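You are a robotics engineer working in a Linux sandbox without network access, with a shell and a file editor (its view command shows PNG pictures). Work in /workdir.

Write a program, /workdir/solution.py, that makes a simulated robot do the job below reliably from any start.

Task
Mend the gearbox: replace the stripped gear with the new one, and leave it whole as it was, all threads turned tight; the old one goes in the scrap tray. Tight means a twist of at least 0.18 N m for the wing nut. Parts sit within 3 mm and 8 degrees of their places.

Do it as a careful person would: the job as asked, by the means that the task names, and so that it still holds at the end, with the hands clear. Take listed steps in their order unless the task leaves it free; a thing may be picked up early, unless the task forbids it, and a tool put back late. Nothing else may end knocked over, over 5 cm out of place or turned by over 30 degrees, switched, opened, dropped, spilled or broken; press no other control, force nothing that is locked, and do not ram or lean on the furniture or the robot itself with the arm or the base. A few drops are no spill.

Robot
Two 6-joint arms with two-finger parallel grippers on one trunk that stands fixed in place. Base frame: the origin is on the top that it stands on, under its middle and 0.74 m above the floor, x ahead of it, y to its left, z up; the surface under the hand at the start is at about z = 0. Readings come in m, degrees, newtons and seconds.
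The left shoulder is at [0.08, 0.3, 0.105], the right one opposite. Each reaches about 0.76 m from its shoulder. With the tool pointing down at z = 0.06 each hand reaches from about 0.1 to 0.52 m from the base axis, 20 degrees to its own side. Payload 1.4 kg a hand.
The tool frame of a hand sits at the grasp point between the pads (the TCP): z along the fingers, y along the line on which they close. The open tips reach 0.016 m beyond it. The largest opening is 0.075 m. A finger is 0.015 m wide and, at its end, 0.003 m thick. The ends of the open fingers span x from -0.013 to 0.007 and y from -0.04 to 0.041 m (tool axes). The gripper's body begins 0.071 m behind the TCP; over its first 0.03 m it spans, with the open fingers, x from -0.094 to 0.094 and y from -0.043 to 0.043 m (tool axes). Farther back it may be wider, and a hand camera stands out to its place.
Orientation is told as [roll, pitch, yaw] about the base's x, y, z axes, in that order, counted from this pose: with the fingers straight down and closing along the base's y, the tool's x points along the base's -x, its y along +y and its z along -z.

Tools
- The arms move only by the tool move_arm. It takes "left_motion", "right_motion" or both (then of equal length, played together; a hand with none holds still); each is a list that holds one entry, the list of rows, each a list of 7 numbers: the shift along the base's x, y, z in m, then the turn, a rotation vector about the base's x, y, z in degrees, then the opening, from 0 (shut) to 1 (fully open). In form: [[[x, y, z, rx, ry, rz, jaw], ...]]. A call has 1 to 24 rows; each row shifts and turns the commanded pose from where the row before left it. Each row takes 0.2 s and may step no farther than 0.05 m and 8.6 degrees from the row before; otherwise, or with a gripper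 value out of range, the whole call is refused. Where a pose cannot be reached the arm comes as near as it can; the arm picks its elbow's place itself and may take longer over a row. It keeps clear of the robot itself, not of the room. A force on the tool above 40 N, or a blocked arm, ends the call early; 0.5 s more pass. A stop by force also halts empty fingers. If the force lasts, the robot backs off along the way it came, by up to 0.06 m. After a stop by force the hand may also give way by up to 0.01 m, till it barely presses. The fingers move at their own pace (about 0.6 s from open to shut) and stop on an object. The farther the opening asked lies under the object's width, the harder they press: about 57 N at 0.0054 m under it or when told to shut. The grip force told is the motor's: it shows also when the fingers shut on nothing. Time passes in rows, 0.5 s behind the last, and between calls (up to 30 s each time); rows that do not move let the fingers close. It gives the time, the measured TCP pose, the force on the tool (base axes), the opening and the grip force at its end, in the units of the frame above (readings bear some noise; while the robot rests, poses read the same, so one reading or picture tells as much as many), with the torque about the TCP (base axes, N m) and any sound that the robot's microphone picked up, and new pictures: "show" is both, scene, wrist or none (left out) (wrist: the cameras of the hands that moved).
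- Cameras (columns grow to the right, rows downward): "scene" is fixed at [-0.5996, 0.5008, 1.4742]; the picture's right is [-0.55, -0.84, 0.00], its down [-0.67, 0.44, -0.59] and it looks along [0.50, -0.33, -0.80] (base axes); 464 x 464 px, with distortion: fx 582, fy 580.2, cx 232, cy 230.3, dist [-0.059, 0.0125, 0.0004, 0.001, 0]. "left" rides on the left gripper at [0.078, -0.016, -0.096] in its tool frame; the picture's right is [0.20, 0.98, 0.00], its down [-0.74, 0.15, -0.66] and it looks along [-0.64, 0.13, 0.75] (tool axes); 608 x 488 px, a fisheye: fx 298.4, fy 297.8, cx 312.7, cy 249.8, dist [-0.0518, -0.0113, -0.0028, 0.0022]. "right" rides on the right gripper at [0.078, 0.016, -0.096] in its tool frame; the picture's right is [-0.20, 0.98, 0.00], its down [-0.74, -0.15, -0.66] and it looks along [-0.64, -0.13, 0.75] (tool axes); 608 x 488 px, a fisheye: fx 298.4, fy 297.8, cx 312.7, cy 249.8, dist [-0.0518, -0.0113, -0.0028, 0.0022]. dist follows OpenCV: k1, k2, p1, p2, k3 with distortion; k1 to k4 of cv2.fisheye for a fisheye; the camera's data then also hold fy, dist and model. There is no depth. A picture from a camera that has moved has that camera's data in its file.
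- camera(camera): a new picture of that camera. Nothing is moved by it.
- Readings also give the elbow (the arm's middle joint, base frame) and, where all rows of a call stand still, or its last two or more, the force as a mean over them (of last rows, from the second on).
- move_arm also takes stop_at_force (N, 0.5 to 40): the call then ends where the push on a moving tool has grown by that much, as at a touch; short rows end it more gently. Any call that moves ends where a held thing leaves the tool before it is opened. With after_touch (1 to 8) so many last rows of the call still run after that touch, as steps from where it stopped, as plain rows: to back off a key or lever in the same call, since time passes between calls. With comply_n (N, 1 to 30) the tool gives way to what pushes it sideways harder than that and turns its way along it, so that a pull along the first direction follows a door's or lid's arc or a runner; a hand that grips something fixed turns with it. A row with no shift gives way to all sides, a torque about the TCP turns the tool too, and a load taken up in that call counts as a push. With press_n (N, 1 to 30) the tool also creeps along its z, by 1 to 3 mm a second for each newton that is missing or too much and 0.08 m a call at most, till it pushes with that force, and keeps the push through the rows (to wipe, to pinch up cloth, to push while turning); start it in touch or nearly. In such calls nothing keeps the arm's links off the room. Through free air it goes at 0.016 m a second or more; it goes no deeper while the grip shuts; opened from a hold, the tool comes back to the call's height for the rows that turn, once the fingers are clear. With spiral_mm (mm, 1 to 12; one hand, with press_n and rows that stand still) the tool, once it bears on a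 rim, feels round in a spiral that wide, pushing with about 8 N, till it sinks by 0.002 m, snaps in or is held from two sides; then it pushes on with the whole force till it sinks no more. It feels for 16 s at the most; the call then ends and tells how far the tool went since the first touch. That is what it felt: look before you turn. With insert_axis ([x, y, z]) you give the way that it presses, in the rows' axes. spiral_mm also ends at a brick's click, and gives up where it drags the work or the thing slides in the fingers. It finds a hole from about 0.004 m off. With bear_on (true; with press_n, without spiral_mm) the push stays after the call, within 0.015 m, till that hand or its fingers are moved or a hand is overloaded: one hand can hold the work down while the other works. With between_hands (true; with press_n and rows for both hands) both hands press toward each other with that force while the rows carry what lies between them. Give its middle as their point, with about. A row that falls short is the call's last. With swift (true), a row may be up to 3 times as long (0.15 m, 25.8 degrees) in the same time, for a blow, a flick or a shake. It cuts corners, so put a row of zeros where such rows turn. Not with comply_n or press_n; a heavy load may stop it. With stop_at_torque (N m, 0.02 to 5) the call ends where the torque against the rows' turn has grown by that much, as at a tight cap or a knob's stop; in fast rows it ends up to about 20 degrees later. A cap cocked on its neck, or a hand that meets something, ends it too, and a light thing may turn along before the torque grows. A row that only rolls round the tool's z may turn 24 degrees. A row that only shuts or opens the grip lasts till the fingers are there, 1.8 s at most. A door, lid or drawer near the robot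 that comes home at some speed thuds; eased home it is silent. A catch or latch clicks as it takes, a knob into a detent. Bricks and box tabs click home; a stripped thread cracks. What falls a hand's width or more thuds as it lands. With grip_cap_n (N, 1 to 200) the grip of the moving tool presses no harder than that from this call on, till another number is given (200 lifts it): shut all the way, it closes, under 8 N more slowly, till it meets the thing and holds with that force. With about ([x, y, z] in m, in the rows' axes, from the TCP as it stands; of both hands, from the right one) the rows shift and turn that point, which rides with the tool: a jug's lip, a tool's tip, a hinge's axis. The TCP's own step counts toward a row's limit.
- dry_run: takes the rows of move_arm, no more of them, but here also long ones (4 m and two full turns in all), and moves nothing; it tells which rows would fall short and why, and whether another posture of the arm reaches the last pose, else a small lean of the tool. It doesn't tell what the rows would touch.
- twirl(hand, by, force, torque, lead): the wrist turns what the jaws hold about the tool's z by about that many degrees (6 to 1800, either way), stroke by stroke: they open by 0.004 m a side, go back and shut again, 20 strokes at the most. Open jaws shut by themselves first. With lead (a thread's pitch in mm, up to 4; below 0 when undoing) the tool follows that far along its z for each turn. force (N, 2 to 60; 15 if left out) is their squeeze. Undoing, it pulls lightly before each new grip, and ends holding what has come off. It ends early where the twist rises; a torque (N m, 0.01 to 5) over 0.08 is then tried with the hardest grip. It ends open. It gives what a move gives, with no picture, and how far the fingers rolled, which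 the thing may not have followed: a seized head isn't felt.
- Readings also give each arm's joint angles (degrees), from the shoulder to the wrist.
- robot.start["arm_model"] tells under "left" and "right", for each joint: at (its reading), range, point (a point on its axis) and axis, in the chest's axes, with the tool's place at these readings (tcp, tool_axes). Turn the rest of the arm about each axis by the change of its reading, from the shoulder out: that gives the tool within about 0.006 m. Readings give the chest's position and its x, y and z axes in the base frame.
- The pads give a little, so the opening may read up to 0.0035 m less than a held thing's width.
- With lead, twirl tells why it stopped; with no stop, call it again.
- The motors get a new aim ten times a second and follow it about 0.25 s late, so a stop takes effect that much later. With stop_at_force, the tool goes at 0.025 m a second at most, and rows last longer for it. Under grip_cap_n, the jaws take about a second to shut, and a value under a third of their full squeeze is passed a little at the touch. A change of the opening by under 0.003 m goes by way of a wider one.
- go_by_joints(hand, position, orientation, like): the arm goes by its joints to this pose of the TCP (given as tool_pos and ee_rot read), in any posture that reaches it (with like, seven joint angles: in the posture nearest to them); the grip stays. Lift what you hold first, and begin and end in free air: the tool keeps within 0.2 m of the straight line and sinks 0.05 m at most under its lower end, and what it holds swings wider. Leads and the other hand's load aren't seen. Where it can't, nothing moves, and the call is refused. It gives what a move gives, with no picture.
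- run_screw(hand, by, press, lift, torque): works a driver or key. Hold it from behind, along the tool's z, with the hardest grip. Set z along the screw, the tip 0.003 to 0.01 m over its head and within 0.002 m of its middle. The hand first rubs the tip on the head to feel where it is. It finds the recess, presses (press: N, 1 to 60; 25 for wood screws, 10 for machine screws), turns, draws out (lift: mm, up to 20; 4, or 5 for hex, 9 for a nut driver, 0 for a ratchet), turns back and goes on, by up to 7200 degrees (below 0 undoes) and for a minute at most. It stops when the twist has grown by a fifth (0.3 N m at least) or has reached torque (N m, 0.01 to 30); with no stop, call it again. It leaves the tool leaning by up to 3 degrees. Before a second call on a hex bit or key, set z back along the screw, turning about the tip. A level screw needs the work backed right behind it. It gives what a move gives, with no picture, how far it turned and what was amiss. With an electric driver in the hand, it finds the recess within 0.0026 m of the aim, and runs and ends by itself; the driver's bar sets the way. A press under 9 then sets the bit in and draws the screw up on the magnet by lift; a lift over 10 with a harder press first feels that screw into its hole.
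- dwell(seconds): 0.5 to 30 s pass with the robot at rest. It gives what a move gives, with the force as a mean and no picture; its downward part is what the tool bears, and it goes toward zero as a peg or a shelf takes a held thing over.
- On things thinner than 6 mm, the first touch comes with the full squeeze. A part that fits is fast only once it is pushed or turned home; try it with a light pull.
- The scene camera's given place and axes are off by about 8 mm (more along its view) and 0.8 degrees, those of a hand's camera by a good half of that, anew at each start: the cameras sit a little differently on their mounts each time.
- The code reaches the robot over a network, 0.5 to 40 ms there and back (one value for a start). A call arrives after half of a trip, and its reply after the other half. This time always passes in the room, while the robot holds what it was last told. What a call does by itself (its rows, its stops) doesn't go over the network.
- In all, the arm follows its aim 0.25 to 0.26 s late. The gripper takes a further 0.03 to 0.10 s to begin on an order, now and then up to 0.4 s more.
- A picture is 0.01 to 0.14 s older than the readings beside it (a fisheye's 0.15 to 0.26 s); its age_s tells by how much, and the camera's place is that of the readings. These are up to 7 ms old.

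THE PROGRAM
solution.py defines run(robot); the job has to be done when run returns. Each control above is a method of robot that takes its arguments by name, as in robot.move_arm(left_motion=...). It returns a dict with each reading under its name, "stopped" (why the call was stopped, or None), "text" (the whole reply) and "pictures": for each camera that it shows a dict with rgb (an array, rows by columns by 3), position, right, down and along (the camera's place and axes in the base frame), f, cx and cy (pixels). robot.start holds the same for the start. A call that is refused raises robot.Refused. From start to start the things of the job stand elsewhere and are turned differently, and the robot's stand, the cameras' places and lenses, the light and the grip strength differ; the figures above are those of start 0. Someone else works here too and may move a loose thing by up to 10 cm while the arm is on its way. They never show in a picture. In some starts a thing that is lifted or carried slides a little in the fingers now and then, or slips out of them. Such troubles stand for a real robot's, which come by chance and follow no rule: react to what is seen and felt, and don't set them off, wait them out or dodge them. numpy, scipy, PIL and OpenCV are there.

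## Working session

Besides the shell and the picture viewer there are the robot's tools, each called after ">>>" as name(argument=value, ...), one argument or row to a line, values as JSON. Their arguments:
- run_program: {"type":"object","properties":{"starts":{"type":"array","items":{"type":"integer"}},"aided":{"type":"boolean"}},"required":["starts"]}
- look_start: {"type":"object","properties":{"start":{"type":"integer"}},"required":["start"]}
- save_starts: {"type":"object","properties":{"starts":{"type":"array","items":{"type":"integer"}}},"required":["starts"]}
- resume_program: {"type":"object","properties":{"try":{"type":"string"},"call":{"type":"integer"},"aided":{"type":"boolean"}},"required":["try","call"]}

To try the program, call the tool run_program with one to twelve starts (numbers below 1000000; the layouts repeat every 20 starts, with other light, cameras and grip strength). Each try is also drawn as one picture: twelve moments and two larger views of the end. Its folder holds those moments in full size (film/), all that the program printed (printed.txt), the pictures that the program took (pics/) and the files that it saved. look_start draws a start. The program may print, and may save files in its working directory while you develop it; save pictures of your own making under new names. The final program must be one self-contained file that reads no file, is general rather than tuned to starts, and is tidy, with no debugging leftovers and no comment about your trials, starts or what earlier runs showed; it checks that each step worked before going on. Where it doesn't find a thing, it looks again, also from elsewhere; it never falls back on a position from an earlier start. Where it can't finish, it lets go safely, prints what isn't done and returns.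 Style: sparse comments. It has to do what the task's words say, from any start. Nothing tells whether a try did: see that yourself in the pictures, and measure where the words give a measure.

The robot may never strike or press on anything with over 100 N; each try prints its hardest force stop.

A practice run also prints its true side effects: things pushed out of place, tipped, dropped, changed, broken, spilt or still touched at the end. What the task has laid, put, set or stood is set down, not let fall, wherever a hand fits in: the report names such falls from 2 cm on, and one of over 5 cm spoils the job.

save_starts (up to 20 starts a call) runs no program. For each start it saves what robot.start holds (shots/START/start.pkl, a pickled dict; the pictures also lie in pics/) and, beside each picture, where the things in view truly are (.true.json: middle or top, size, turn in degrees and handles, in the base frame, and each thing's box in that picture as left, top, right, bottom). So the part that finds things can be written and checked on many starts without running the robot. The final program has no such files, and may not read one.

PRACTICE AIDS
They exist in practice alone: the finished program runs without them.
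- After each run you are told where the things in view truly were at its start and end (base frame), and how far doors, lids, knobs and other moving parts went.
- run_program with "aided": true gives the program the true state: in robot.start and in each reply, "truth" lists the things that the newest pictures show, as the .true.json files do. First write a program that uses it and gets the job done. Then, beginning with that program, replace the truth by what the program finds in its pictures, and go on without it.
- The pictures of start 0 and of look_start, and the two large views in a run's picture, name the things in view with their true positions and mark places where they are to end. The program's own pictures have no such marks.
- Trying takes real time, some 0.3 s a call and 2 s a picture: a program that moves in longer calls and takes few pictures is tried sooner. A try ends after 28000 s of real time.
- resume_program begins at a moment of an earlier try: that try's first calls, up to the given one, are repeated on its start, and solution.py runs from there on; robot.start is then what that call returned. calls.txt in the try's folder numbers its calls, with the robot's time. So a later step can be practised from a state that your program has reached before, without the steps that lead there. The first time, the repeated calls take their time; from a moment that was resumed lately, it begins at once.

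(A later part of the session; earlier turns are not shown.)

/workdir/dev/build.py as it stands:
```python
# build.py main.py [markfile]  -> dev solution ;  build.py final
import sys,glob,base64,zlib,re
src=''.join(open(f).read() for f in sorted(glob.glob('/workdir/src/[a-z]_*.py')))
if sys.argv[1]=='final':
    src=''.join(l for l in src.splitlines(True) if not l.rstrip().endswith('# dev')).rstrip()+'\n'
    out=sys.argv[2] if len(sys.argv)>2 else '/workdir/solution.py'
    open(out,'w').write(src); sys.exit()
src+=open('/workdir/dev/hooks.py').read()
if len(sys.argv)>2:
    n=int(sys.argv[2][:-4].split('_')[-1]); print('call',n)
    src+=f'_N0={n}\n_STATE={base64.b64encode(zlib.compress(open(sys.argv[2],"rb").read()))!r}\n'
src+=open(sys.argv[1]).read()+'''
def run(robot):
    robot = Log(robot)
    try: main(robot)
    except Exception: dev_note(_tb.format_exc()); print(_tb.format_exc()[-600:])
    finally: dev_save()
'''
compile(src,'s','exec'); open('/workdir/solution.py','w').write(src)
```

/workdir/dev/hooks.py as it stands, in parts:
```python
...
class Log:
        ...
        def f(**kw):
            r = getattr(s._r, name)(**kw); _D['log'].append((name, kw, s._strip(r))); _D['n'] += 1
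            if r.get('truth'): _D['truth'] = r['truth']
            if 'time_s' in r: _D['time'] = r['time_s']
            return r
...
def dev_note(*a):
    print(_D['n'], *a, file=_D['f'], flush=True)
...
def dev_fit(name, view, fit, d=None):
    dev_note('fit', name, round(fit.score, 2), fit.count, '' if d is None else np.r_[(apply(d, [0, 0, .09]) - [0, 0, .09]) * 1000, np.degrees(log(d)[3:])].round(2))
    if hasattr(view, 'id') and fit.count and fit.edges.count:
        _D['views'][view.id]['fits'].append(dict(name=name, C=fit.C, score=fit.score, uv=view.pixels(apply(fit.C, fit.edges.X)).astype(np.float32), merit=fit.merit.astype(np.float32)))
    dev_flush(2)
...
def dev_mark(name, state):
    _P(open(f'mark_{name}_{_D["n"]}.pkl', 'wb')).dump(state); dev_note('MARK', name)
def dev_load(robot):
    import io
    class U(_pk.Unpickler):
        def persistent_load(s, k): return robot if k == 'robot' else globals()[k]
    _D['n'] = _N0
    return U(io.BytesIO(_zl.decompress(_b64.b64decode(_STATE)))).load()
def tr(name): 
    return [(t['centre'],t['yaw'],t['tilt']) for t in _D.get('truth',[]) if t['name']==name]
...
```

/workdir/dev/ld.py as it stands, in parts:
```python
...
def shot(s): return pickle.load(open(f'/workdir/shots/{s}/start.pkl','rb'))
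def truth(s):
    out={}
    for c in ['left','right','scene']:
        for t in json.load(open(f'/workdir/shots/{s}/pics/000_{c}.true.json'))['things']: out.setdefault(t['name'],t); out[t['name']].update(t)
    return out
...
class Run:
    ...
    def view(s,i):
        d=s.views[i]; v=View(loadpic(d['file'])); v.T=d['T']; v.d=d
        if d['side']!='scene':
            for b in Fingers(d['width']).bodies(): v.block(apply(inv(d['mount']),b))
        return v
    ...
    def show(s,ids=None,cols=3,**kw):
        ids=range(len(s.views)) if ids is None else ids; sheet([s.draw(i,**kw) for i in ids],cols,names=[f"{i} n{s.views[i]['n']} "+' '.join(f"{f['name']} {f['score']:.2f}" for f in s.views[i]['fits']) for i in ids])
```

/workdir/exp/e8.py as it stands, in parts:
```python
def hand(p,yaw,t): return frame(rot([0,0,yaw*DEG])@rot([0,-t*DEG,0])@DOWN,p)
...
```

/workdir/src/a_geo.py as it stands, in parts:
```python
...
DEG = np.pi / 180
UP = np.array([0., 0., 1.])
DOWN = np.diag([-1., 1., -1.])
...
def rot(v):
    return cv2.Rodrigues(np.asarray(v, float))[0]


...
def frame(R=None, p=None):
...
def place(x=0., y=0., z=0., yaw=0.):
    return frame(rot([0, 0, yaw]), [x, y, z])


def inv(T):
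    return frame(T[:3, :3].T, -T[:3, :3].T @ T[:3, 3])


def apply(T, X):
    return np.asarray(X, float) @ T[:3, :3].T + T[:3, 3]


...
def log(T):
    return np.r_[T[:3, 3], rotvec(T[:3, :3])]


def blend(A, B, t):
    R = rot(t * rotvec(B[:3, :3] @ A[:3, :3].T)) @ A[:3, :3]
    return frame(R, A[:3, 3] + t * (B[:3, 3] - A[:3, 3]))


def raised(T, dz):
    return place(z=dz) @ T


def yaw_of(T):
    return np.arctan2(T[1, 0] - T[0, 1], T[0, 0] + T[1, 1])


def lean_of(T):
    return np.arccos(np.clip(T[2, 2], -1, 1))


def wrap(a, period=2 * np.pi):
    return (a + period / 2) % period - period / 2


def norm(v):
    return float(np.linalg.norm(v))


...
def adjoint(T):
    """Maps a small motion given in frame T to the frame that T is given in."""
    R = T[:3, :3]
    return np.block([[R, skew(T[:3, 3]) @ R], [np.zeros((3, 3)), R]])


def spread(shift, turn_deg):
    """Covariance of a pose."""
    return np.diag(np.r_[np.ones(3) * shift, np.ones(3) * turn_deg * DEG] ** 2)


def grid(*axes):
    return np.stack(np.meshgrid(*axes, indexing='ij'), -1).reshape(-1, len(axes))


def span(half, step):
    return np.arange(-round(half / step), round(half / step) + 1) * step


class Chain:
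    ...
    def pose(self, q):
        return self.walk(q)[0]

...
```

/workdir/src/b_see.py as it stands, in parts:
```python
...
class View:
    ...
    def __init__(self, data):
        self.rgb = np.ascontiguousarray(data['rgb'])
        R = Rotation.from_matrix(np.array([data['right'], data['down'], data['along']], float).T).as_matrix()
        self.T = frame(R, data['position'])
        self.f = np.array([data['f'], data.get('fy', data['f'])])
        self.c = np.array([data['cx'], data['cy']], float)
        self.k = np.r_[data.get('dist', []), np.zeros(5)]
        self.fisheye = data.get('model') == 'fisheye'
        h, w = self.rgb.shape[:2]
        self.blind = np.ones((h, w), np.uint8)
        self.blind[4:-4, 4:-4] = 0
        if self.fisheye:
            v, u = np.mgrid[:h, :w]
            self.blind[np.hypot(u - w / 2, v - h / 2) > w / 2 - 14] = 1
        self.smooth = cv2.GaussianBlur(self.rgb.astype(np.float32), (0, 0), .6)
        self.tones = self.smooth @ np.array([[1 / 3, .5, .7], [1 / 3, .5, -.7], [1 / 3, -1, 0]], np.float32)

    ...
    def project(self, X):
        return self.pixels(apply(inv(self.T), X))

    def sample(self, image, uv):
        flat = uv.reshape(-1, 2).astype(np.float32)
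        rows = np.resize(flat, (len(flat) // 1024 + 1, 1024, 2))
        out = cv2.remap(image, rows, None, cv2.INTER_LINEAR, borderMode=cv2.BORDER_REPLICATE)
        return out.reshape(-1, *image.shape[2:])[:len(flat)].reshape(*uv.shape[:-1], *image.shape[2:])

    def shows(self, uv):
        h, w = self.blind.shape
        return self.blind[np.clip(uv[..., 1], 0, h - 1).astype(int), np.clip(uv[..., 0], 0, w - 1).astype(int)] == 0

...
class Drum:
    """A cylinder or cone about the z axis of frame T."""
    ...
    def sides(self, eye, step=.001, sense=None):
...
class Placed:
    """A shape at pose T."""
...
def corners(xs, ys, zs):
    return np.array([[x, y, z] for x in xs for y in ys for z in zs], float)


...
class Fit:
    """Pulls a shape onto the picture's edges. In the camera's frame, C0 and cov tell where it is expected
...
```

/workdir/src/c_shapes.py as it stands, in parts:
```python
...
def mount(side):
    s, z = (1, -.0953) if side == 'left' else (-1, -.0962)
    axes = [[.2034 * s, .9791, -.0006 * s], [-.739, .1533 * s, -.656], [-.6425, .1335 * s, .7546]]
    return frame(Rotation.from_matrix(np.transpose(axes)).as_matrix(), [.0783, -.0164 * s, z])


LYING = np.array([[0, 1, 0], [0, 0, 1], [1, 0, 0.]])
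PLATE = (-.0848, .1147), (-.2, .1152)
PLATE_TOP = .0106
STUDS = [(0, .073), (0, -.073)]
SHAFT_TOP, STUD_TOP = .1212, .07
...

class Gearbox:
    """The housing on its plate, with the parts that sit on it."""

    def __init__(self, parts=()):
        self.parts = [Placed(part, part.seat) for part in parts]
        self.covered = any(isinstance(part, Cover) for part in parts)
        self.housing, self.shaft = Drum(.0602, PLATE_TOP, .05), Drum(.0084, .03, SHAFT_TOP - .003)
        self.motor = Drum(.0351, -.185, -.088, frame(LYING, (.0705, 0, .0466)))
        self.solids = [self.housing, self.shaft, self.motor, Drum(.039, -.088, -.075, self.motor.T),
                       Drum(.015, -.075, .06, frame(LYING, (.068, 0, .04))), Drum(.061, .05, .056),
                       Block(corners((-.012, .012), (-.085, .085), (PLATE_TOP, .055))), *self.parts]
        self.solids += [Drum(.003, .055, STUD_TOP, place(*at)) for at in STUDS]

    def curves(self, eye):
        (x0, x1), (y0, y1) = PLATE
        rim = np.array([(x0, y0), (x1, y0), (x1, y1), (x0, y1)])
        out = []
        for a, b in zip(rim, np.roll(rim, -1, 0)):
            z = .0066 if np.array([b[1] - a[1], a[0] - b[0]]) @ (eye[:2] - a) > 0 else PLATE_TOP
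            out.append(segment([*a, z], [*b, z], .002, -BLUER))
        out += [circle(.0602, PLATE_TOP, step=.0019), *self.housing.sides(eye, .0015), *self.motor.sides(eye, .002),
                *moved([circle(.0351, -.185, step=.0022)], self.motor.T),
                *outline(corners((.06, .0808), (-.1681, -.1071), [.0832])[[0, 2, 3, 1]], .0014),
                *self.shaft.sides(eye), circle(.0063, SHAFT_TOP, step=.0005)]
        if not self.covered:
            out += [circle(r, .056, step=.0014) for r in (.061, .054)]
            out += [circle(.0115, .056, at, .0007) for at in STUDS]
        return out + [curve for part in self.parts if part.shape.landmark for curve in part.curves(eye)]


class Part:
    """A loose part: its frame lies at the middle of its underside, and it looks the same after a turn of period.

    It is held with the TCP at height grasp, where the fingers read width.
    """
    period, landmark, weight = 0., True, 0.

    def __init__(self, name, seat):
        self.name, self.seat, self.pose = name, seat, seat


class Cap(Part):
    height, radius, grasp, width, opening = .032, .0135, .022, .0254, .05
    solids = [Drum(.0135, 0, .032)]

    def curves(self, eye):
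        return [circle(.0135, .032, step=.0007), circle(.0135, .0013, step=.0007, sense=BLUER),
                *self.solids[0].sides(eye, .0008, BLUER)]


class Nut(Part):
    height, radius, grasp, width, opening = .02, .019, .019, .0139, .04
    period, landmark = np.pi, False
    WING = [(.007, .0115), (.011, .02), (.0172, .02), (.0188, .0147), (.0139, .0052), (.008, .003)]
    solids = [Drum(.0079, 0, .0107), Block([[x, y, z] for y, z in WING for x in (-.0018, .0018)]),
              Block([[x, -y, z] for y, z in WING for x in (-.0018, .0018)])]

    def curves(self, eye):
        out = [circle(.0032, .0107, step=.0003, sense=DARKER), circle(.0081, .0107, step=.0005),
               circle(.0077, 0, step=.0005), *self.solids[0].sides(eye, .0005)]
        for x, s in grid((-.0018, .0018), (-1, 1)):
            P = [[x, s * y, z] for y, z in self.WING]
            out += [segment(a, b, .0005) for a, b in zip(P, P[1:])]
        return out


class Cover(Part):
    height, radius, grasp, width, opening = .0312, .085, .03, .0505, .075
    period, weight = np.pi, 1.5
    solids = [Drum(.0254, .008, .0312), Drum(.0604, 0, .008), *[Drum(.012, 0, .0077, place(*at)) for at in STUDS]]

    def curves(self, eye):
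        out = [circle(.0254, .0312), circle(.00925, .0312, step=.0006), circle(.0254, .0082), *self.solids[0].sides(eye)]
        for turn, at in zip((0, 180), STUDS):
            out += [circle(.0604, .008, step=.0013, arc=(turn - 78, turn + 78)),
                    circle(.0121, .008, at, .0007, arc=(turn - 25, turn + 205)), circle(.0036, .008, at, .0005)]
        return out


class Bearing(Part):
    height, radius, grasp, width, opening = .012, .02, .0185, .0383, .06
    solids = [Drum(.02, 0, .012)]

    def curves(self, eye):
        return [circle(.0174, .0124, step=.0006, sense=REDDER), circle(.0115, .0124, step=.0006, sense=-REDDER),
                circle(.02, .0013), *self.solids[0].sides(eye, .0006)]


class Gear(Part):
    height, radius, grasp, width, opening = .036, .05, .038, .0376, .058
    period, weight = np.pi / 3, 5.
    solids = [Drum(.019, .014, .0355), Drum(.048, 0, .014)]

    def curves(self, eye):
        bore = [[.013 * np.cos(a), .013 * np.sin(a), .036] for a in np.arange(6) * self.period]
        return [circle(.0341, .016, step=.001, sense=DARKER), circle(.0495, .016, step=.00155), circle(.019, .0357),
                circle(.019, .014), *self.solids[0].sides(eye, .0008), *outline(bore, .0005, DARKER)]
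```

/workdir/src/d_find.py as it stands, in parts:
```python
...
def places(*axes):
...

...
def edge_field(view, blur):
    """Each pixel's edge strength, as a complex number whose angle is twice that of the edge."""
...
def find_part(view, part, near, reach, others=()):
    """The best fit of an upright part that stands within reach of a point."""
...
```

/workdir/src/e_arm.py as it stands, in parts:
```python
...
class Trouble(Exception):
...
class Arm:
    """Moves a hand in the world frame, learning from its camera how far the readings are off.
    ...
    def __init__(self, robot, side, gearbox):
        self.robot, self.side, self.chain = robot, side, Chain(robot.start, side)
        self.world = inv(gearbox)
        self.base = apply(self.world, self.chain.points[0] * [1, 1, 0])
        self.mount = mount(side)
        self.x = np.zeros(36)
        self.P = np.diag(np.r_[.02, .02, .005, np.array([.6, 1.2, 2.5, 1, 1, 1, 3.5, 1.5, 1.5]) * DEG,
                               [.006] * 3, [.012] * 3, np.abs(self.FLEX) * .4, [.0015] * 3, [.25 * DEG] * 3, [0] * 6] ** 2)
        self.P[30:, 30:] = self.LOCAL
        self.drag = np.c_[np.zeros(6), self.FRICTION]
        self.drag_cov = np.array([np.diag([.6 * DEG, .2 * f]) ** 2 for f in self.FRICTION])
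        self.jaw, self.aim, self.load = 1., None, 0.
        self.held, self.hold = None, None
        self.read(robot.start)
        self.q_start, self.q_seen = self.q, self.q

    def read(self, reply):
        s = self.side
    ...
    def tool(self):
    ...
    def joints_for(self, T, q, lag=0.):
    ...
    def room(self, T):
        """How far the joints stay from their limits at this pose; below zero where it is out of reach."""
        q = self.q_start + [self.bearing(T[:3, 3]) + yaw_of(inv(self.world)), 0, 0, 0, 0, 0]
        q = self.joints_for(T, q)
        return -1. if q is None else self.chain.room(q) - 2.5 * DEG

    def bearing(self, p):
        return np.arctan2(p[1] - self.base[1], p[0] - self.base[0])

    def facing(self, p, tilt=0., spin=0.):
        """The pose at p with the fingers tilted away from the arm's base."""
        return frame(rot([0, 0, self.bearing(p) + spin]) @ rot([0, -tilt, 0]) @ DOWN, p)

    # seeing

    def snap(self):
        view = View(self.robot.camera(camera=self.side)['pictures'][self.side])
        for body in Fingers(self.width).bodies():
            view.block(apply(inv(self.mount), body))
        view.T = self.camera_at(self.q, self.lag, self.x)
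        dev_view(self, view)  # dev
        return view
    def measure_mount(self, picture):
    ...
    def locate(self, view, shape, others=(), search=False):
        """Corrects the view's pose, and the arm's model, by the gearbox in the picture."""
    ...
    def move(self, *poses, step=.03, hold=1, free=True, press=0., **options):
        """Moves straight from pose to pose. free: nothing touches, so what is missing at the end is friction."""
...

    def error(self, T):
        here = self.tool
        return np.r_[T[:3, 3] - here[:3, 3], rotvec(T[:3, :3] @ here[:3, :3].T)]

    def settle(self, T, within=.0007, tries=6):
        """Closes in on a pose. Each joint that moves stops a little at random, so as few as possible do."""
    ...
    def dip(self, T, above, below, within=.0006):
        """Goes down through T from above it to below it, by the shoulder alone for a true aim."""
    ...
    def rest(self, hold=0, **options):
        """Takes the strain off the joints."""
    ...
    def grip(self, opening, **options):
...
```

```bash
cd /workdir; python - <<'E'
exec(open('/workdir/dev/ld.py').read())
for s in range(20):
    t=truth(s); g=np.array(t['gearbox cover']['centre'][:2]); 
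    print(s,g,'gear',np.array(t['new gear']['centre'][:2]),t['new gear']['yaw'],'tray',t['scrap tray']['centre'][:2] if 'centre' in t['scrap tray'] else None,'leaf',t['leaflet']['centre'],t['leaflet']['yaw'],t['leaflet']['size'] if s==0 else '',[k for k in t if k not in('new gear','gearbox cover','wing nut','spline cap','scrap tray','leaflet','parts bin')])
R=Run('012_start2'); R.show([15,17,18,6],cols=2,sc=1,fits=False)
E
```

```text
0 [0.31 0.05] gear [0.27  0.321] 151.0 tray [0.32, -0.27] leaf [0.599, 0.079, 0.133] -70.0 [0.42, 0.193, 0.265] []
1 [0.31 0.1 ] gear [0.367 0.334] 166.0 tray [0.32, -0.22] leaf [0.651, 0.2, 0.133] -82.0  []
2 [0.31 0.1 ] gear [0.371 0.293] 7.0 tray [0.32, -0.22] leaf [0.617, 0.052, 0.133] -98.0  []
3 [0.36 0.1 ] gear [0.197 0.381] 158.0 tray [0.37, -0.22] leaf [0.668, -0.025, 0.133] -94.0  []
4 [ 0.31 -0.05] gear [0.166 0.222] 91.0 tray [0.32, -0.37] leaf [0.564, -0.121, 0.133] -86.0  []
5 [0.26 0.1 ] gear [0.248 0.303] -165.0 tray [0.27, -0.22] leaf [0.57, 0.202, 0.133] -85.0  []
6 [0.26 0.  ] gear [0.265 0.279] -6.0 tray [0.27, -0.32] leaf [0.554, -0.058, 0.133] -87.0  []
7 [0.31 0.  ] gear [0.305 0.205] -171.0 tray [0.32, -0.32] leaf [0.596, -0.135, 0.133] -83.0  []
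8 [0.36 0.1 ] gear [0.437 0.369] 110.0 tray [0.37, -0.22] leaf [0.685, 0.073, 0.133] -84.0  []
9 [0.36 0.1 ] gear [0.263 0.416] 9.0 tray [0.37, -0.22] leaf [0.659, -0.029, 0.133] -79.0  []
10 [ 0.31 -0.05] gear [0.26  0.182] 27.0 tray [0.32, -0.37] leaf [0.631, -0.196, 0.133] -102.0  []
11 [ 0.31 -0.05] gear [0.313 0.246] 108.0 tray [0.32, -0.37] leaf [0.605, -0.002, 0.133] -80.0  []
12 [0.31 0.1 ] gear [0.376 0.345] 30.0 tray [0.32, -0.22] leaf [0.563, -0.007, 0.133] -96.0  []
13 [0.31 0.  ] gear [0.364 0.242] -126.0 tray [0.32, -0.32] leaf [0.61, -0.101, 0.133] -83.0  []
14 [0.26 0.1 ] gear [0.271 0.335] -62.0 tray [0.27, -0.22] leaf [0.598, 0.065, 0.133] -81.0  []
15 [0.36 0.1 ] gear [0.287 0.319] 177.0 tray [0.37, -0.22] leaf [0.684, 0.042, 0.133] -78.0  []
16 [0.31 0.05] gear [0.369 0.275] -149.0 tray [0.32, -0.27] leaf [0.604, 0.031, 0.133] -92.0  []
17 [0.26 0.  ] gear [0.279 0.184] -111.0 tray [0.27, -0.32] leaf [0.565, 0.012, 0.133] -94.0  []
18 [0.26 0.1 ] gear [0.231 0.348] 31.0 tray [0.27, -0.22] leaf [0.557, 0.041, 0.133] -87.0  []
19 [0.31 0.05] gear [0.245 0.218] 155.0 tray [0.32, -0.27] leaf [0.635, -0.076, 0.133] -82.0  []
```

View /tmp/m.png

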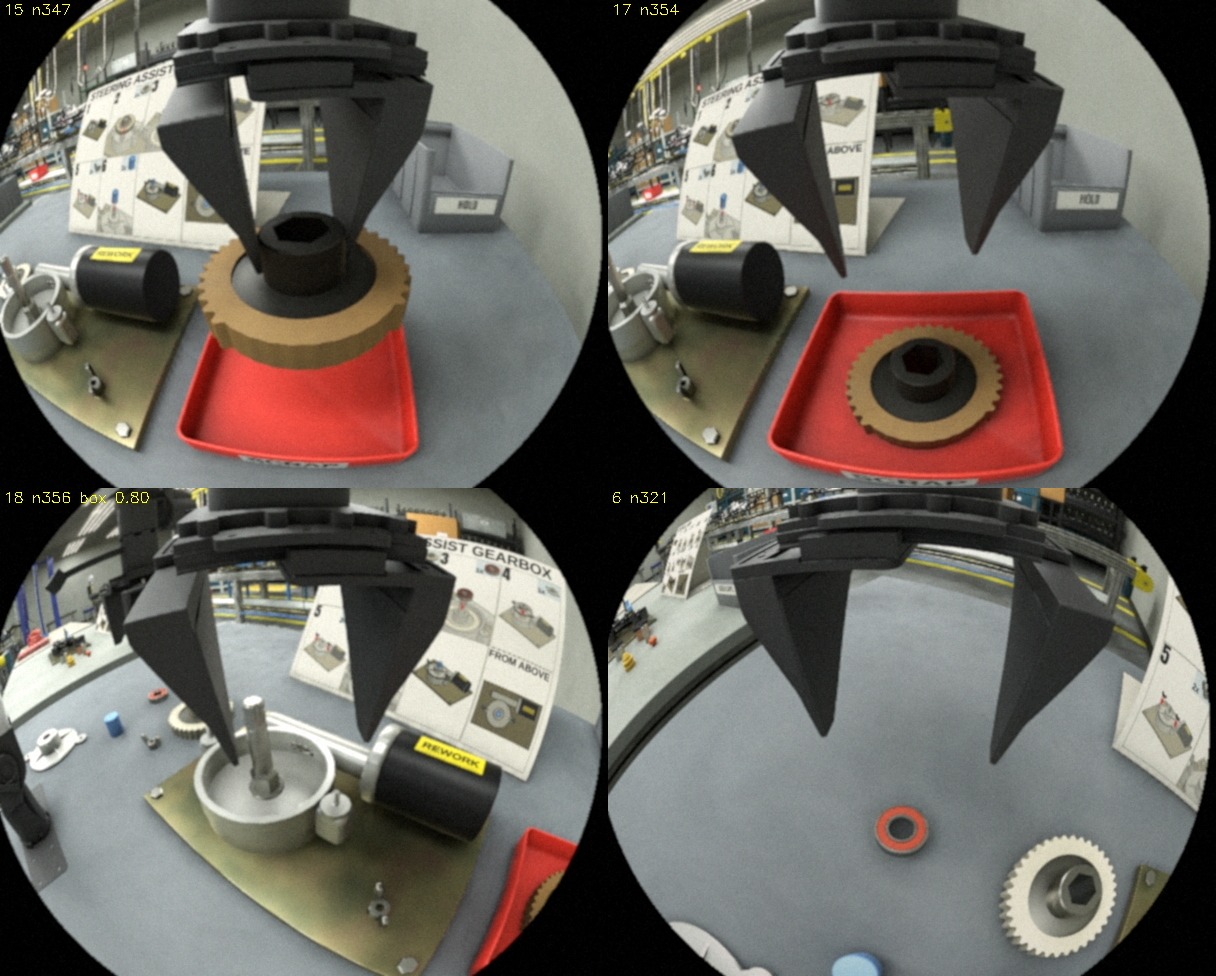

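```bash
cd /workdir; python - <<'E'
s=open('src/c_shapes.py').read()
s=s.replace("""    It is held with the TCP at height grasp, where the fingers read width.""","""    It is held with the fingertips at height tip, where the fingers read width.""")
s=s.replace("height, radius, grasp, width, opening = .032, .0135, .022, .0254, .05","height, radius, tip, width, opening = .032, .0135, .006, .0254, .05")
s=s.replace("height, radius, grasp, width, opening = .02, .019, .019, .0139, .04","height, radius, tip, width, opening = .02, .019, .0025, .0139, .036")
s=s.replace("height, radius, grasp, width, opening = .0312, .085, .03, .0505, .075","height, radius, tip, width, opening = .0312, .085, .013, .0505, .072")
s=s.replace("height, radius, grasp, width, opening = .012, .02, .0185, .0383, .06","height, radius, tip, width, opening = .012, .02, .002, .0383, .06")
s=s.replace("height, radius, grasp, width, opening = .036, .05, .038, .0376, .058","height, radius, tip, width, opening = .036, .05, .02, .0376, .056")
s=s.replace("""        self.name, self.seat, self.pose = name, seat, seat
""","""        self.name, self.seat, self.pose = name, seat, seat

    def grasp(self, yaw, tilt):
        \"\"\"The tool's pose in the part's frame.\"\"\"
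        height = self.tip + .007 * np.cos(tilt) + .0078 * np.sin(tilt)
        return hand([0, 0, height], yaw, tilt) @ frame(p=-PAD)
""")
s=s.replace("LYING = np","PAD = np.array([-.001, 0, .009])\nLYING = np")
open('src/c_shapes.py','w').write(s)
s=open('src/a_geo.py').read()
s=s.replace('''def inv(T):''','''def hand(p, yaw, tilt=0.):
    """A tool's pose with the fingers tilted from straight down toward yaw."""
    return frame(rot([0, 0, yaw]) @ rot([0, -tilt, 0]) @ DOWN, p)


def inv(T):''')
s=s.replace('''def lean_of(T):''','''def heading(tool):
    return yaw_of(tool @ frame(DOWN))


def lean_of(T):''')
open('src/a_geo.py','w').write(s)
s=open('src/e_arm.py').read()
a=s.index("    def facing("); b=s.index("    # seeing")
s=s[:a]+'''    def polar(self, r, bearing, z):
        return self.base + [r * np.cos(bearing), r * np.sin(bearing), z]

    def facing(self, p, tilt=0., spin=0.):
        """The pose at p with the fingers tilted away from the arm's base."""
        return hand(p, self.bearing(p) + spin, tilt)

    def leaning(self, T):
        """The pose with the fingers leaned outward as far as it takes to be within reach."""
        a = self.bearing(T[:3, 3])
        for lean in np.arange(0, 46, 2) * DEG:
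            S = frame(rot([lean * np.sin(a), -lean * np.cos(a), 0]) @ T[:3, :3], T[:3, 3])
            if self.room(S) > 0:
                return S
        raise Trouble(f'the {self.side} hand cannot reach {np.round(T[:3, 3], 3)}')

'''+s[b:]
s=s.replace('''        q = self.q_start + [self.bearing(T[:3, 3]) + yaw_of(inv(self.world)), 0, 0, 0, 0, 0]
        q = self.joints_for(T, q)
''','''        bearing = self.bearing(T[:3, 3])
        q = self.joints_for(T, self.q_start + [bearing - yaw_of(self.world), 0, 0, 0, 0, wrap(heading(T) - bearing) * self.roll])
''')
s=s.replace("        self.q_start, self.q_seen = self.q, self.q\n","        self.q_start, self.q_seen = self.q, self.q\n        self.roll = np.sign(self.chain.axes[5, 2])\n")
s=s.replace('''    def error(self, T):''','''    def travel(self, T, floor, **options):
        """Swings round the arm's base to a pose, keeping the TCP above floor(p) on the way."""
        start = self.tool
        ends = np.array([[norm((S[:3, 3] - self.base)[:2]), self.bearing(S[:3, 3]), S[2, 3]] for S in (start, T)])
        spins = [wrap(heading(S) - a) for S, a in zip((start, T), ends[:, 1])]
        untwisted = [S @ frame(S[:3, :3].T @ rot([0, 0, -a - s]) @ S[:3, :3]) for S, a, s in zip((start, T), ends[:, 1], spins)]
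        count = int(max(norm((T - start)[:2, 3]) / .028, abs(spins[1] - spins[0]) / (15 * DEG))) + 2
        poses = []
        for t in np.linspace(0, 1, count):
            r, a, z = ends[0] + t * (ends[1] - ends[0])
            p = self.polar(r, a, z)
            p[2] = max(z, floor(p))
            R = rot([0, 0, a + spins[0] + t * (spins[1] - spins[0])]) @ blend(*untwisted, t)[:3, :3]
            poses.append(self.leaning(frame(R, p)))
        rising = [self.leaning(blend(start, poses[0], t)) for t in (.33, .67)] if poses[0][2, 3] > start[2, 3] + .02 else []
        sinking = [self.leaning(blend(poses[-1], T, t)) for t in (.33, .67)] if poses[-1][2, 3] > T[2, 3] + .02 else []
        return self.move(*rising, *poses, *sinking, T, step=.04, **options)

    def error(self, T):''')
open('src/e_arm.py','w').write(s)
s=open('src/d_find.py').read()
s+='''def find_tray(view, near, reach):
    """Where the picture shows a red square of the tray's size, and how clearly."""
    s = view.smooth + 8
    red = np.where(view.blind, 0, np.where(s[..., 0] > 1.7 * s[..., 1:].max(2), 1, -1)).astype(np.float32)
    P = grid(span(.105, .015), span(.105, .015), [.015])
    inside = np.abs(P[:, :2]).max(1) < .08
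    weight = np.where(inside, .7 / inside.sum(), -.3 / (~inside).sum())
    for reach, step in ((reach, .02), (.02, .004)):
        poses = places(near[0] + span(reach, step), near[1] + span(reach, step), np.arange(0, 90, 15) * DEG)
        scores = view.sample(red, view.project(P @ poses[:, :3, :3].transpose(0, 2, 1) + poses[:, None, :3, 3])) @ weight
        near = poses[scores.argmax(), :2, 3]
    return near, scores.max()


def clutter(view, spot, radius):
    """The strongest edge on a round patch of the table, or None where too little of the patch shows."""
    P = grid(span(radius, .003), span(radius, .003), [0])
    uv = view.project(P[np.hypot(P[:, 0], P[:, 1]) <= radius] + [*spot, 0])
    if view.shows(uv).mean() < .7:
        return None
    if view.busy is None:
        view.busy = np.linalg.norm(edge_field(view, 1.5), axis=2) * (cv2.dilate(view.blind, np.ones((11, 11))) == 0)
    return np.percentile(view.sample(view.busy, uv), 99)


'''
open('src/d_find.py','w').write(s)
s=open('src/b_see.py').read()
s=s.replace("        self.blind = np.ones((h, w), np.uint8)\n","        self.blind, self.busy = np.ones((h, w), np.uint8), None\n")
open('src/b_see.py','w').write(s)
E
cat > /tmp/a.py <<'E'
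exec(open('dev/ld.py').read())
class Rb: pass
for s in (2,0,3,4,5,6,7):
    rb=Rb(); rb.start=shot(s); g=truth(s)['gearbox cover']['centre']; G=place(g[0],g[1]); out=[]
    for side in ('left','right'):
        A=Arm(rb,side,G); b=A.bearing([0,0])
        def tilt(P,yaw,z,m=0): return next((t for t in np.arange(0,50,1.) if A.room(place(*P,z)@part.grasp(yaw,t*DEG))>m*DEG),None)
        o=[side,'r%.3f'%norm(A.base)]
        for part,yaw,z,m in ((Cap('',0),b,.133,0),(Cover('',0),0,.133,1),(Cover('',0),b,.133,1),(Bearing('',0),b,.133,0),(Gear('',0),b,.133,2)): o.append((type(part).__name__[:3],tilt((0,0),yaw,z,m)))
        part=Nut('',0)
        for at in STUDS: o.append(('r%.3f'%norm(A.base[:2]-at),round(A.room(place(*at,.078)@part.grasp(A.bearing(at),0))/DEG,1)))
        print(g[:2],*o)
R=Run('012_start2')
for i in (15,17,18,10): print(find_tray(R.view(i),(0,-.25),.2))
for i,p,r in [(6,(.1,.42),.04),(6,(.056,.33),.04),(6,(-.05,.295),.03),(7,(-.024,.2),.03),(7,(0,.28),.03),(9,(-.024,.2),.03),(9,(.1,.3),.05),(18,(-.024,.2),.03),(18,(-.13,0),.02),(17,(.18,-.35),.04),(17,(0,-.47),.04)]: print(i,p,clutter(R.view(i),p,r))
E
python /tmp/a.py | sed 's/np.float64//g'
```

```text
[0.31, 0.1] left r0.320 ('Cap', (1.0)) ('Cov', (3.0)) ('Cov', (3.0)) ('Bea', (0.0)) ('Gea', (6.0)) ('r0.281', (15.4)) ('r0.370', (7.3))
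[0.31, 0.1] right r0.472 ('Cap', (18.0)) ('Cov', (31.0)) ('Cov', (19.0)) ('Bea', (17.0)) ('Gea', (20.0)) ('r0.535', -57.3) ('r0.412', (-0.9))
[0.31, 0.05] left r0.353 ('Cap', (4.0)) ('Cov', (7.0)) ('Cov', (6.0)) ('Bea', (3.0)) ('Gea', (8.0)) ('r0.306', (14.0)) ('r0.408', (-0.0))
[0.31, 0.05] right r0.430 ('Cap', (12.0)) ('Cov', (20.0)) ('Cov', (14.0)) ('Bea', (12.0)) ('Gea', (15.0)) ('r0.491', -57.3) ('r0.373', (6.9))
[0.36, 0.1] left r0.361 ('Cap', (5.0)) ('Cov', (7.0)) ('Cov', (7.0)) ('Bea', (4.0)) ('Gea', (9.0)) ('r0.326', (12.4)) ('r0.406', (0.6))
[0.36, 0.1] right r0.500 ('Cap', (23.0)) ('Cov', (34.0)) ('Cov', (24.0)) ('Bea', (22.0)) ('Gea', (25.0)) ('r0.560', -57.3) ('r0.444', -57.3)
[0.31, -0.05] left r0.430 ('Cap', (12.0)) ('Cov', (20.0)) ('Cov', (14.0)) ('Bea', (12.0)) ('Gea', (15.0)) ('r0.373', (6.9)) ('r0.491', -57.3)
[0.31, -0.05] right r0.354 ('Cap', (4.0)) ('Cov', (7.0)) ('Cov', (6.0)) ('Bea', (3.0)) ('Gea', (8.0)) ('r0.409', (-0.1)) ('r0.306', (13.9))
[0.26, 0.1] left r0.283 ('Cap', (0.0)) ('Cov', (1.0)) ('Cov', (1.0)) ('Bea', (0.0)) ('Gea', (4.0)) ('r0.237', (16.6)) ('r0.338', (11.2))
[0.26, 0.1] right r0.447 ('Cap', (14.0)) ('Cov', (30.0)) ('Cov', (16.0)) ('Bea', (14.0)) ('Gea', (17.0)) ('r0.514', -57.3) ('r0.383', (5.3))
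[0.26, 0.0] left r0.360 ('Cap', (5.0)) ('Cov', (9.0)) ('Cov', (7.0)) ('Bea', (4.0)) ('Gea', (9.0)) ('r0.302', (14.2)) ('r0.423', (-4.8))
[0.26, 0.0] right r0.360 ('Cap', (5.0)) ('Cov', (9.0)) ('Cov', (7.0)) ('Bea', (4.0)) ('Gea', (9.0)) ('r0.423', (-4.8)) ('r0.302', (14.2))
[0.31, 0.0] left r0.391 ('Cap', (8.0)) ('Cov', (12.0)) ('Cov', (9.0)) ('Bea', (7.0)) ('Gea', (11.0)) ('r0.338', (11.3)) ('r0.449', -57.3)
[0.31, 0.0] right r0.390 ('Cap', (8.0)) ('Cov', (12.0)) ('Cov', (9.0)) ('Bea', (7.0)) ('Gea', (11.0)) ('r0.449', -57.3) ('r0.338', (11.3))
(array([-0.048, -0.318]), (0.4878292871900828))
(array([ 0.02 , -0.322]), (0.5587109623331215))
(array([ 0.024, -0.314]), (0.3060482774505324))
(array([ 0.172, -0.286]), (0.08680889423076922))
6 (0.1, 0.42) 0.05442393
6 (0.056, 0.33) 0.9449055
6 (-0.05, 0.295) None
7 (-0.024, 0.2) 0.835938
7 (0, 0.28) 0.18704185
9 (-0.024, 0.2) 0.78473604
9 (0.1, 0.3) 0.9150918
18 (-0.024, 0.2) 0.7840333
18 (-0.13, 0) 0.03269623
17 (0.18, -0.35) 0.06897616
17 (0, -0.47) 0.10605182
```

```bash
cd /workdir; cat > src/f_job.py <<'E'
# ---------------------------------------------------------------- the job

class Lost(Trouble):
    pass


class Job:
    def __init__(self, robot):
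        self.robot, self.arms, self.views, self.tray = robot, {}, [], None
        self.cap, self.cover = Cap('cap', place(z=.092)), Cover('cover', place(z=.056))
        self.nuts = [Nut(f'{name} wing nut', place(*at, .0637)) for name, at in zip(('first', 'second'), STUDS)]
        self.bearing = Bearing('bearing', place(z=.069))
        self.old, self.new = Gear('stripped gear', place(z=.033)), Gear('new gear', place(z=.033))
        self.mounted, self.loose = [self.old, self.bearing, self.cover, *self.nuts, self.cap], []

    # looking

    def gearbox(self, but=None):
        parts = [part for part in self.mounted if part is not but]
        return Gearbox([part for part in parts if self.cover not in parts or not isinstance(part, (Gear, Bearing))])

    def look(self, arm, search=False):
        """Takes a picture; measures from it what the hand holds and where the hand is."""
        view, others = arm.snap(), []
        if arm.held:
            self.measure_hold(arm, view)
            others = [Placed(arm.held, inv(arm.mount) @ arm.hold)]
        view.located = arm.locate(view, self.gearbox(), others, search)
        return view

    def measure_hold(self, arm, view):
        part, to_part = arm.held, adjoint(inv(arm.hold) @ frame(p=PAD))
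        cov = to_part @ spread([.002, .0004, .002], [1, 4, 3]) @ to_part.T
        if not part.period:
            cov[5], cov[:, 5], cov[5, 5] = 0, 0, 1e-8
        C0 = inv(arm.mount) @ arm.hold
        others = [Placed(Shaft(), inv(view.T))]
        fit = max((Fit(view, part, C0, cov, others, s) for s in ((2, 1.2, 1.2), (8, 5, 3, 2, 1.2))), key=lambda f: f.score)
        dev_fit('held', view, fit, inv(C0) @ fit.C)  # dev
        if fit.score > .35:
            arm.hold = arm.mount @ fit.C
        return fit.score > .35

    def calibrate(self, arm):
        arm.measure_mount(self.robot.start['pictures'][arm.side])
        distance, toward = norm(arm.base), arm.bearing([0, 0])
        arm.move(arm.facing(arm.base + (arm.tool[:3, 3] - arm.base) * [.8, .8, 0] + .17 * UP, 12 * DEG))
        found = 0
        for short, turn, z, tilt, spin in [(.09, 0, .19, 15, 0), (.08, 10, .17, 10, -30), (.08, -10, .17, 10, 30), (.02, 0, .17, 22, 0)] * 2:
            p = arm.polar(min(distance - short, .38), toward + turn * DEG, z)
            arm.move(arm.leaning(arm.facing(p, tilt * DEG, spin * DEG)), hold=2)
            found += self.look(arm, search=not found).located
            if found == 4:
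                return
        raise Trouble(f'the {arm.side} camera does not make out the gearbox')

    def survey(self, arm):
        for bearing in (0, 35, 70):
            self.go(arm, arm.facing(arm.polar(.28, arm.outward * bearing * DEG + yaw_of(arm.world), .15), 8 * DEG))
            self.views.append(self.look(arm))

    def seek(self, view, part, near, reach):
        """Updates a loose part's pose if the view shows it."""
        fit = find_part(view, part, near, reach, [Placed(self.gearbox(), inv(view.T))])
        dev_fit(part.name, view, fit, view.T @ fit.C)  # dev
        if fit.score < .45 or fit.count < 50:
            return False
        T = view.T @ fit.C
        turn = wrap(yaw_of(T) - yaw_of(part.pose), part.period) if part.period else 0
        part.pose = place(*T[:3, 3], yaw_of(part.pose) + turn)
        return True

    # getting about

    def go(self, arm, T, **options):
        """Travels to a pose, clear of the gearbox and of what lies on the table."""
        for other in self.arms.values():
            if other is not arm and norm(other.tool[:2, 3] - T[:2, 3]) < .3:
                self.withdraw(other)
        hang = arm.tool[2, 3] - (arm.tool @ arm.hold)[2, 3] if arm.held else .016
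        margin = .095 + (arm.held.radius if arm.held else .03)

        def floor(p):
            away = min(norm(p[:2]), norm(p[:2] - [.07, -.14]) + .04) - margin
            return hang + np.clip(.134 - away, .05, .134)

        arm.travel(T, floor, **options)
        self.check_hold(arm)

    def withdraw(self, arm):
        self.go(arm, arm.facing(arm.polar(.26, arm.outward * 25 * DEG + yaw_of(arm.world), .15), 8 * DEG))

    def check_hold(self, arm):
        if arm.held and arm.width < arm.held.width - .004:
            raise Lost(f'the {arm.held.name} has slipped out of the fingers')

    def nearest(self, p):
        return min(self.arms.values(), key=lambda arm: norm(arm.base[:2] - p[:2]))

    def obstacles(self, but=None):
        """Upright cylinders (x, y, radius, height) that the hands keep out of."""
        out = [(*arm.base[:2], .06, .16) for arm in self.arms.values()] + [(*self.pole, .07, 1.)]
        out += [(0, 0, .062, .088), (0, 0, .015, .125), *[(*at, .02, .085) for at in STUDS], (.07, .03, .025, .06)]
        out += [(.07, y, .04, .085) for y in (-.09, -.125, -.16)]
        out += [(*part.pose[:2, 3], part.radius, part.pose[2, 3] + part.height) for part in self.loose if part is not but]
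        return np.array(out + ([] if self.tray is None else [(*self.tray, .105, .03)]))

    def clearance(self, T, part):
        half = part.opening / 2
        X = apply(T, np.vstack([corners((-.006, .007), (-half - .003, half + .003), [.016]),
                                corners((-.05, .007), (-half - .02, half + .02), [-.04]),
                                corners((-.05, 0, .05), (-.05, .05), [-.071]), corners([.1], (-.035, 0, .035), (-.071, -.11))]))
        x, y, r, h = self.obstacles(part).T[:, :, None]
        return np.maximum(np.hypot(X[:, 0] - x, X[:, 1] - y) - r, X[:, 2] - h).min()

    def stance(self, arm, part):
        """The heading and the least tilt with which the arm can carry a part up and down the shaft."""
        if isinstance(part, Nut):
            return 90 * DEG, 0.
        yaw = 0. if part is self.cover else arm.bearing([0, 0])
        for tilt in np.arange(0, 36) * DEG:
            if arm.room(place(z=SHAFT_TOP + .014) @ part.grasp(yaw, tilt)) > (.5 + .4 * part.weight) * DEG:
                return yaw, tilt
        raise Trouble(f'the {arm.side} hand cannot reach the shaft')

    # taking and leaving

    def close_on(self, arm, part, T):
        arm.settle(T, .001, 3)
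        arm.rest(opening=0)
        if abs(arm.width - part.width) > .003:
            arm.grip(part.opening)
            return False
        arm.held, arm.hold = part, inv(arm.tool) @ part.pose
        for group in (self.mounted, self.loose):
            if part in group:
                group.remove(part)
        return True

    def let_go(self, arm, rise):
        part, arm.load = arm.held, 0.
        arm.rest()
        part.pose, arm.held = arm.tool @ arm.hold, None
        arm.grip(part.opening)
        arm.move(arm.leaning(raised(arm.tool, rise)), step=.012, free=False)

    def take_off(self, arm, part):
        """Draws a part up off the shaft."""
        T = part.seat @ part.grasp(*self.stance(arm, part))
        self.go(arm, arm.leaning(raised(T, max(.035, .137 - part.seat[2, 3] - part.tip))), opening=part.opening)
        self.look(arm)
        for _ in range(3):
            arm.move(T, step=.012)
            self.look(arm)
            if self.close_on(arm, part, T):
                break
            arm.move(raised(T, .03), step=.012)
        else:
            raise Trouble(f'the fingers do not get hold of the {part.name}')
        self.look(arm)
        arm.load = part.weight
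        for extra in (0, .005, .012):
            arm.move(arm.leaning(raised(T, SHAFT_TOP + .013 + extra - part.seat[2, 3])), step=.008, free=False)
            self.check_hold(arm)
            self.look(arm)
            if (arm.tool @ arm.hold)[2, 3] > SHAFT_TOP + .006:
                return
        raise Trouble(f'the {part.name} does not come off the shaft')

    def free_spot(self, arm, part):
        """Places on the table where the part can wait, the best first."""
        spots = []
        for r, bearing in grid(np.arange(.22, .35, .02), np.arange(-40, 100, 5)):
            p = arm.polar(r, arm.outward * bearing * DEG + yaw_of(arm.world), 0)[:2]
            (x0, x1), (y0, y1) = PLATE
            x, y, radius, _ = self.obstacles().T
            gap = min((np.hypot(x - p[0], y - p[1]) - radius).min(), max(x0 - p[0], p[0] - x1, y0 - p[1], p[1] - y1) + .015)
            gap -= max(part.radius, .03)
            if gap > .025 and p[0] + part.radius < .11 and abs(apply(inv(arm.world), [*p, 0])[1]) + part.radius < .62:
                spots.append((norm(p) - 2 * min(gap, .06) + abs(r - .29), p))
        return [p for _, p in sorted(spots, key=lambda spot: spot[0])]

    def is_clear(self, spot, radius):
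        for view in self.views[::-1]:
            edges = clutter(view, spot, radius) if norm(view.T[:2, 3] - spot) < .35 else None
            if edges is not None:
                return edges < .45
        return False

    def upright(self, arm, p, facing):
        """The tool's pose that has the held part stand upright at p, with the hand at about that heading."""
        T = place(*p) @ inv(arm.hold)
        return place(*p, wrap(facing - heading(T))) @ inv(arm.hold)

    def set_down(self, arm, p):
        part = arm.held
        self.go(arm, arm.leaning(raised(self.upright(arm, p, arm.bearing(p)), .025)))
        self.look(arm)
        arm.move(raised(self.upright(arm, p, arm.bearing(p)), -.005), step=.005, free=False)
        if (arm.tool @ arm.hold)[2, 3] > p[2] + .012:
            return False
        self.let_go(arm, .05)
        self.loose.append(part)
        self.seek(self.look(arm), part, p, .015)
        return True

    def park(self, arm):
        part = arm.held
        for spot in self.free_spot(arm, part):
            if self.is_clear(spot, part.radius + .015) and self.set_down(arm, np.r_[spot, 0]):
                return
        raise Trouble(f'there is no room for the {part.name}')

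    def best_grasp(self, arm, part, yaw, tilt):
        period = part.period or 15 * DEG
        options = []
        for turn in np.arange(0, 2 * np.pi - 1e-6, period):
            T = part.pose @ part.grasp(yaw + turn, tilt)
            spin = abs(wrap(heading(T) - arm.bearing(T[:3, 3])))
            if spin < 110 * DEG and arm.room(raised(T, .005)) > 0:
                options.append((min(self.clearance(T, part), .02) - .005 * spin, T))
        return max(options, key=lambda option: option[0])[1] if options else None

    def fetch(self, arm, part):
        """Picks a loose part up, held the way it has to be for the gearbox."""
        yaw, tilt = self.stance(arm, part)
        for _ in range(6):
            T = self.best_grasp(arm, part, yaw, tilt)
            if T is None:
                raise Trouble(f'the {part.name} is out of reach')
            grasp, was = inv(part.pose) @ T, part.pose
            self.go(arm, arm.leaning(raised(T, .05)), opening=part.opening)
            view = self.look(arm)
            if not (self.seek(view, part, was[:2, 3], .012) or self.seek(view, part, was[:2, 3], .12)):
                raise Trouble(f'the {part.name} is not to be seen')
            if norm((part.pose - was)[:2, 3]) > .015 or abs(wrap(yaw_of(part.pose) - yaw_of(was))) > 15 * DEG:
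                continue
            arm.move(raised(part.pose @ grasp, .003), step=.01)
            if self.seek(self.look(arm), part, part.pose[:2, 3], .006) and self.close_on(arm, part, part.pose @ grasp):
                self.look(arm)
                arm.load = part.weight
                arm.move(arm.leaning(raised(arm.tool, .035)), step=.01, free=False)
                return self.check_hold(arm)
            arm.move(arm.leaning(raised(arm.tool, .05)), step=.012)
        raise Trouble(f'the fingers do not get hold of the {part.name}')

    # putting together

    def over_seat(self, arm, facing, z):
        """The tool's pose that has the held part in line with its seat, its underside at height z."""
        part = arm.held
        turn = wrap(facing - heading(part.seat @ inv(arm.hold)))
        if part.period and not isinstance(part, Nut):
            turn -= wrap(turn, part.period)
        return place(*part.seat[:2, 3], z, turn) @ inv(arm.hold)

    def enter(self, arm, facing, top, depth):
        """Threads the held part's bore over the shaft or stud that ends at height top."""
        self.go(arm, arm.leaning(self.over_seat(arm, facing, top + .013)))
        self.look(arm)
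        for dx, dy in [(0, 0), (0, 0), (1, 0), (-1, 0), (0, 1), (0, -1), (2, 0), (-2, 0)]:
            arm.move(arm.leaning(self.over_seat(arm, facing, top + .006)), step=.006)
            self.look(arm)
            T = frame(p=rot([0, 0, facing]) @ [.0012 * dx, .0012 * dy, 0]) @ self.over_seat(arm, facing, top)
            arm.dip(T, .004, depth + .003)
            self.look(arm)
            self.check_hold(arm)
            dev_note('ENTER', arm.held.name, (log(arm.tool @ arm.hold) * [1e3, 1e3, 1e3, 57.3, 57.3, 57.3]).round(1))  # dev
            if (arm.tool @ arm.hold)[2, 3] < top - depth:
                return
        raise Trouble(f'the {arm.held.name} does not go on')

    def put_on(self, arm):
        part = arm.held
        facing = self.stance(arm, part)[0]
        self.enter(arm, facing, SHAFT_TOP, .004)
        z = part.seat[2, 3]
        if part.period:
            arm.move(self.over_seat(arm, facing, z + .028), step=.006, free=False)
            self.look(arm)
            arm.settle(self.over_seat(arm, facing, z + .028), .001, 2)
        for wiggle in (0, 2, 4, 8, 16, 32):
            T = self.over_seat(arm, facing, z)
            if wiggle:
                turns = [place(yaw=s * wiggle * DEG) @ raised(T, max(0, -arm.error(T)[2] - .004)) for s in (1, -1, 0)]
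                arm.move(*turns, step=.006, free=False, press=3)
            arm.move(T, step=.005, free=False, press=6 + wiggle / 2, hold=2)
            self.look(arm)
            self.check_hold(arm)
            dev_note('SEAT', part.name, (log(arm.tool @ arm.hold) * [1e3, 1e3, 1e3, 57.3, 57.3, 57.3]).round(1), tr(part.name))  # dev
            if (arm.tool @ arm.hold)[2, 3] < z + .0012:
                self.let_go(arm, .14 - z - part.tip)
                part.pose = part.seat
                self.mounted.append(part)
                return
        raise Trouble(f'the {part.name} does not go home')


E
python - <<'E'
s=open('/workdir/src/c_shapes.py').read()
s=s.replace('''class Gearbox:
''','''class Shaft:
    solids = [Drum(.0084, .03, SHAFT_TOP - .002), *[Drum(.003, .055, STUD_TOP, place(*at)) for at in STUDS]]


class Gearbox:
''').replace("self.housing, self.shaft = Drum(.0602, PLATE_TOP, .05), Drum(.0084, .03, SHAFT_TOP - .003)","self.housing = Drum(.0602, PLATE_TOP, .05)").replace("[self.housing, self.shaft, self.motor,","[self.housing, *Shaft.solids, self.motor,").replace("        self.solids += [Drum(.003, .055, STUD_TOP, place(*at)) for at in STUDS]\n","").replace("*self.shaft.sides(eye)","*Shaft.solids[0].sides(eye)")
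open('/workdir/src/c_shapes.py','w').write(s)
s=open('/workdir/src/e_arm.py').read()
s=s.replace("        self.mount = mount(side)\n","        self.mount, self.outward = mount(side), 1 if side == 'left' else -1\n")
open('/workdir/src/e_arm.py','w').write(s)
E
cat > exp/e9.py <<'E'
def main(robot):
    st=dev_load(robot); J=Job(robot)
    for s,O in st['arms'].items():
        A=Arm(robot,s,inv(O.world)) if False else O
        A.drag=np.c_[np.zeros(6),A.FRICTION]; A.drag_cov=np.array([np.diag([.6*DEG,.2*f])**2 for f in A.FRICTION]); A.load=0.; A.held=A.hold=None; A.roll=np.sign(A.chain.axes[5,2]); A.outward=1 if s=='left' else -1
        J.arms[s]=A
    J.pole=np.array([-.31,-.1]); J.mounted=[]; J.tray=np.array([.01,-.32])
    J.bearing.pose=place(.056,.33); J.cover.pose=place(-.174,.378,0,60*DEG); J.cap.pose=place(-.05,.295); J.nuts[0].pose=place(-.024,.199,0,25*DEG); J.nuts[1].pose=place(-.041,-.141,PLATE_TOP,-50*DEG)
    J.loose=[J.bearing,J.cover,J.cap,*J.nuts]
    A=J.arms['left']; A.drag[:,0]=np.radians([0,.3,-1.2,.6,0,-.1]); A.held=J.new; A.hold=A.mount@st['C']; A.load=5.
    for t in (20,20,0,0,6):
        A.move(hand([-.02,.2,.14],-10*DEG,t*DEG),hold=5); J.look(A); dev_note('swivel',t,lean_of(A.tool@A.hold)/DEG,lean_of(A.tool@frame(DOWN))/DEG,tr('new gear'))
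    J.put_on(A); J.look(A); dev_note(tr('new gear')); dev_mark('gearin',J)
    J.fetch(A,J.bearing); J.put_on(A); J.look(A); dev_note(tr('shaft bearing')); dev_mark('bearingin',J)
    J.fetch(A,J.cover); J.put_on(A); J.look(A); dev_note(tr('gearbox cover')); dev_mark('coverin',J)
E
python dev/build.py exp/e9.py runs/013_start2/mark_gearheld_555.pkl
```

```text
call 555
```

>>> resume_program(
  try="013_start2",
  call=555,
  aided=true,
)

```text
start 2: the program ran to its end; ended at 767 s after 88 calls; force stops 0; side effects: none; picture: runs/014_start2/film.png
truly, at the start (base frame, m): new gear middle [0.371, 0.293, 0.018], turned 7.0 degrees; gearbox cover middle [0.31, 0.1, 0.072], turned -90.0 degrees; wing nut middle [0.31, 0.173, 0.073], turned -90.0 degrees; wing nut middle [0.31, 0.027, 0.073], turned -90.0 degrees; spline cap middle [0.31, 0.1, 0.108], turned -90.0 degrees; scrap tray top [0.32, -0.22, 0.004], turned -90.0 degrees; scrap tray middle [0.32, -0.22, 0.015], turned -90.0 degrees; parts bin middle [0.665, -0.43, 0.063], turned -88.0 degrees; leaflet middle [0.617, 0.052, 0.133], turned -98.0 degrees
truly, at the end (base frame, m): gearbox cover middle [0.311, 0.1, 0.072], turned -90.0 degrees; wing nut middle [0.286, 0.299, 0.01], turned -65.0 degrees; wing nut middle [0.269, -0.041, 0.02], turned -140.0 degrees; spline cap middle [0.26, 0.395, 0.016], turned -28.0 degrees; stripped gear middle [0.318, -0.222, 0.022], turned -129.0 degrees; scrap tray top [0.32, -0.22, 0.004], turned -90.0 degrees; scrap tray middle [0.32, -0.22, 0.015], turned -90.0 degrees; leaflet middle [0.617, 0.052, 0.133], turned -98.0 degrees
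```

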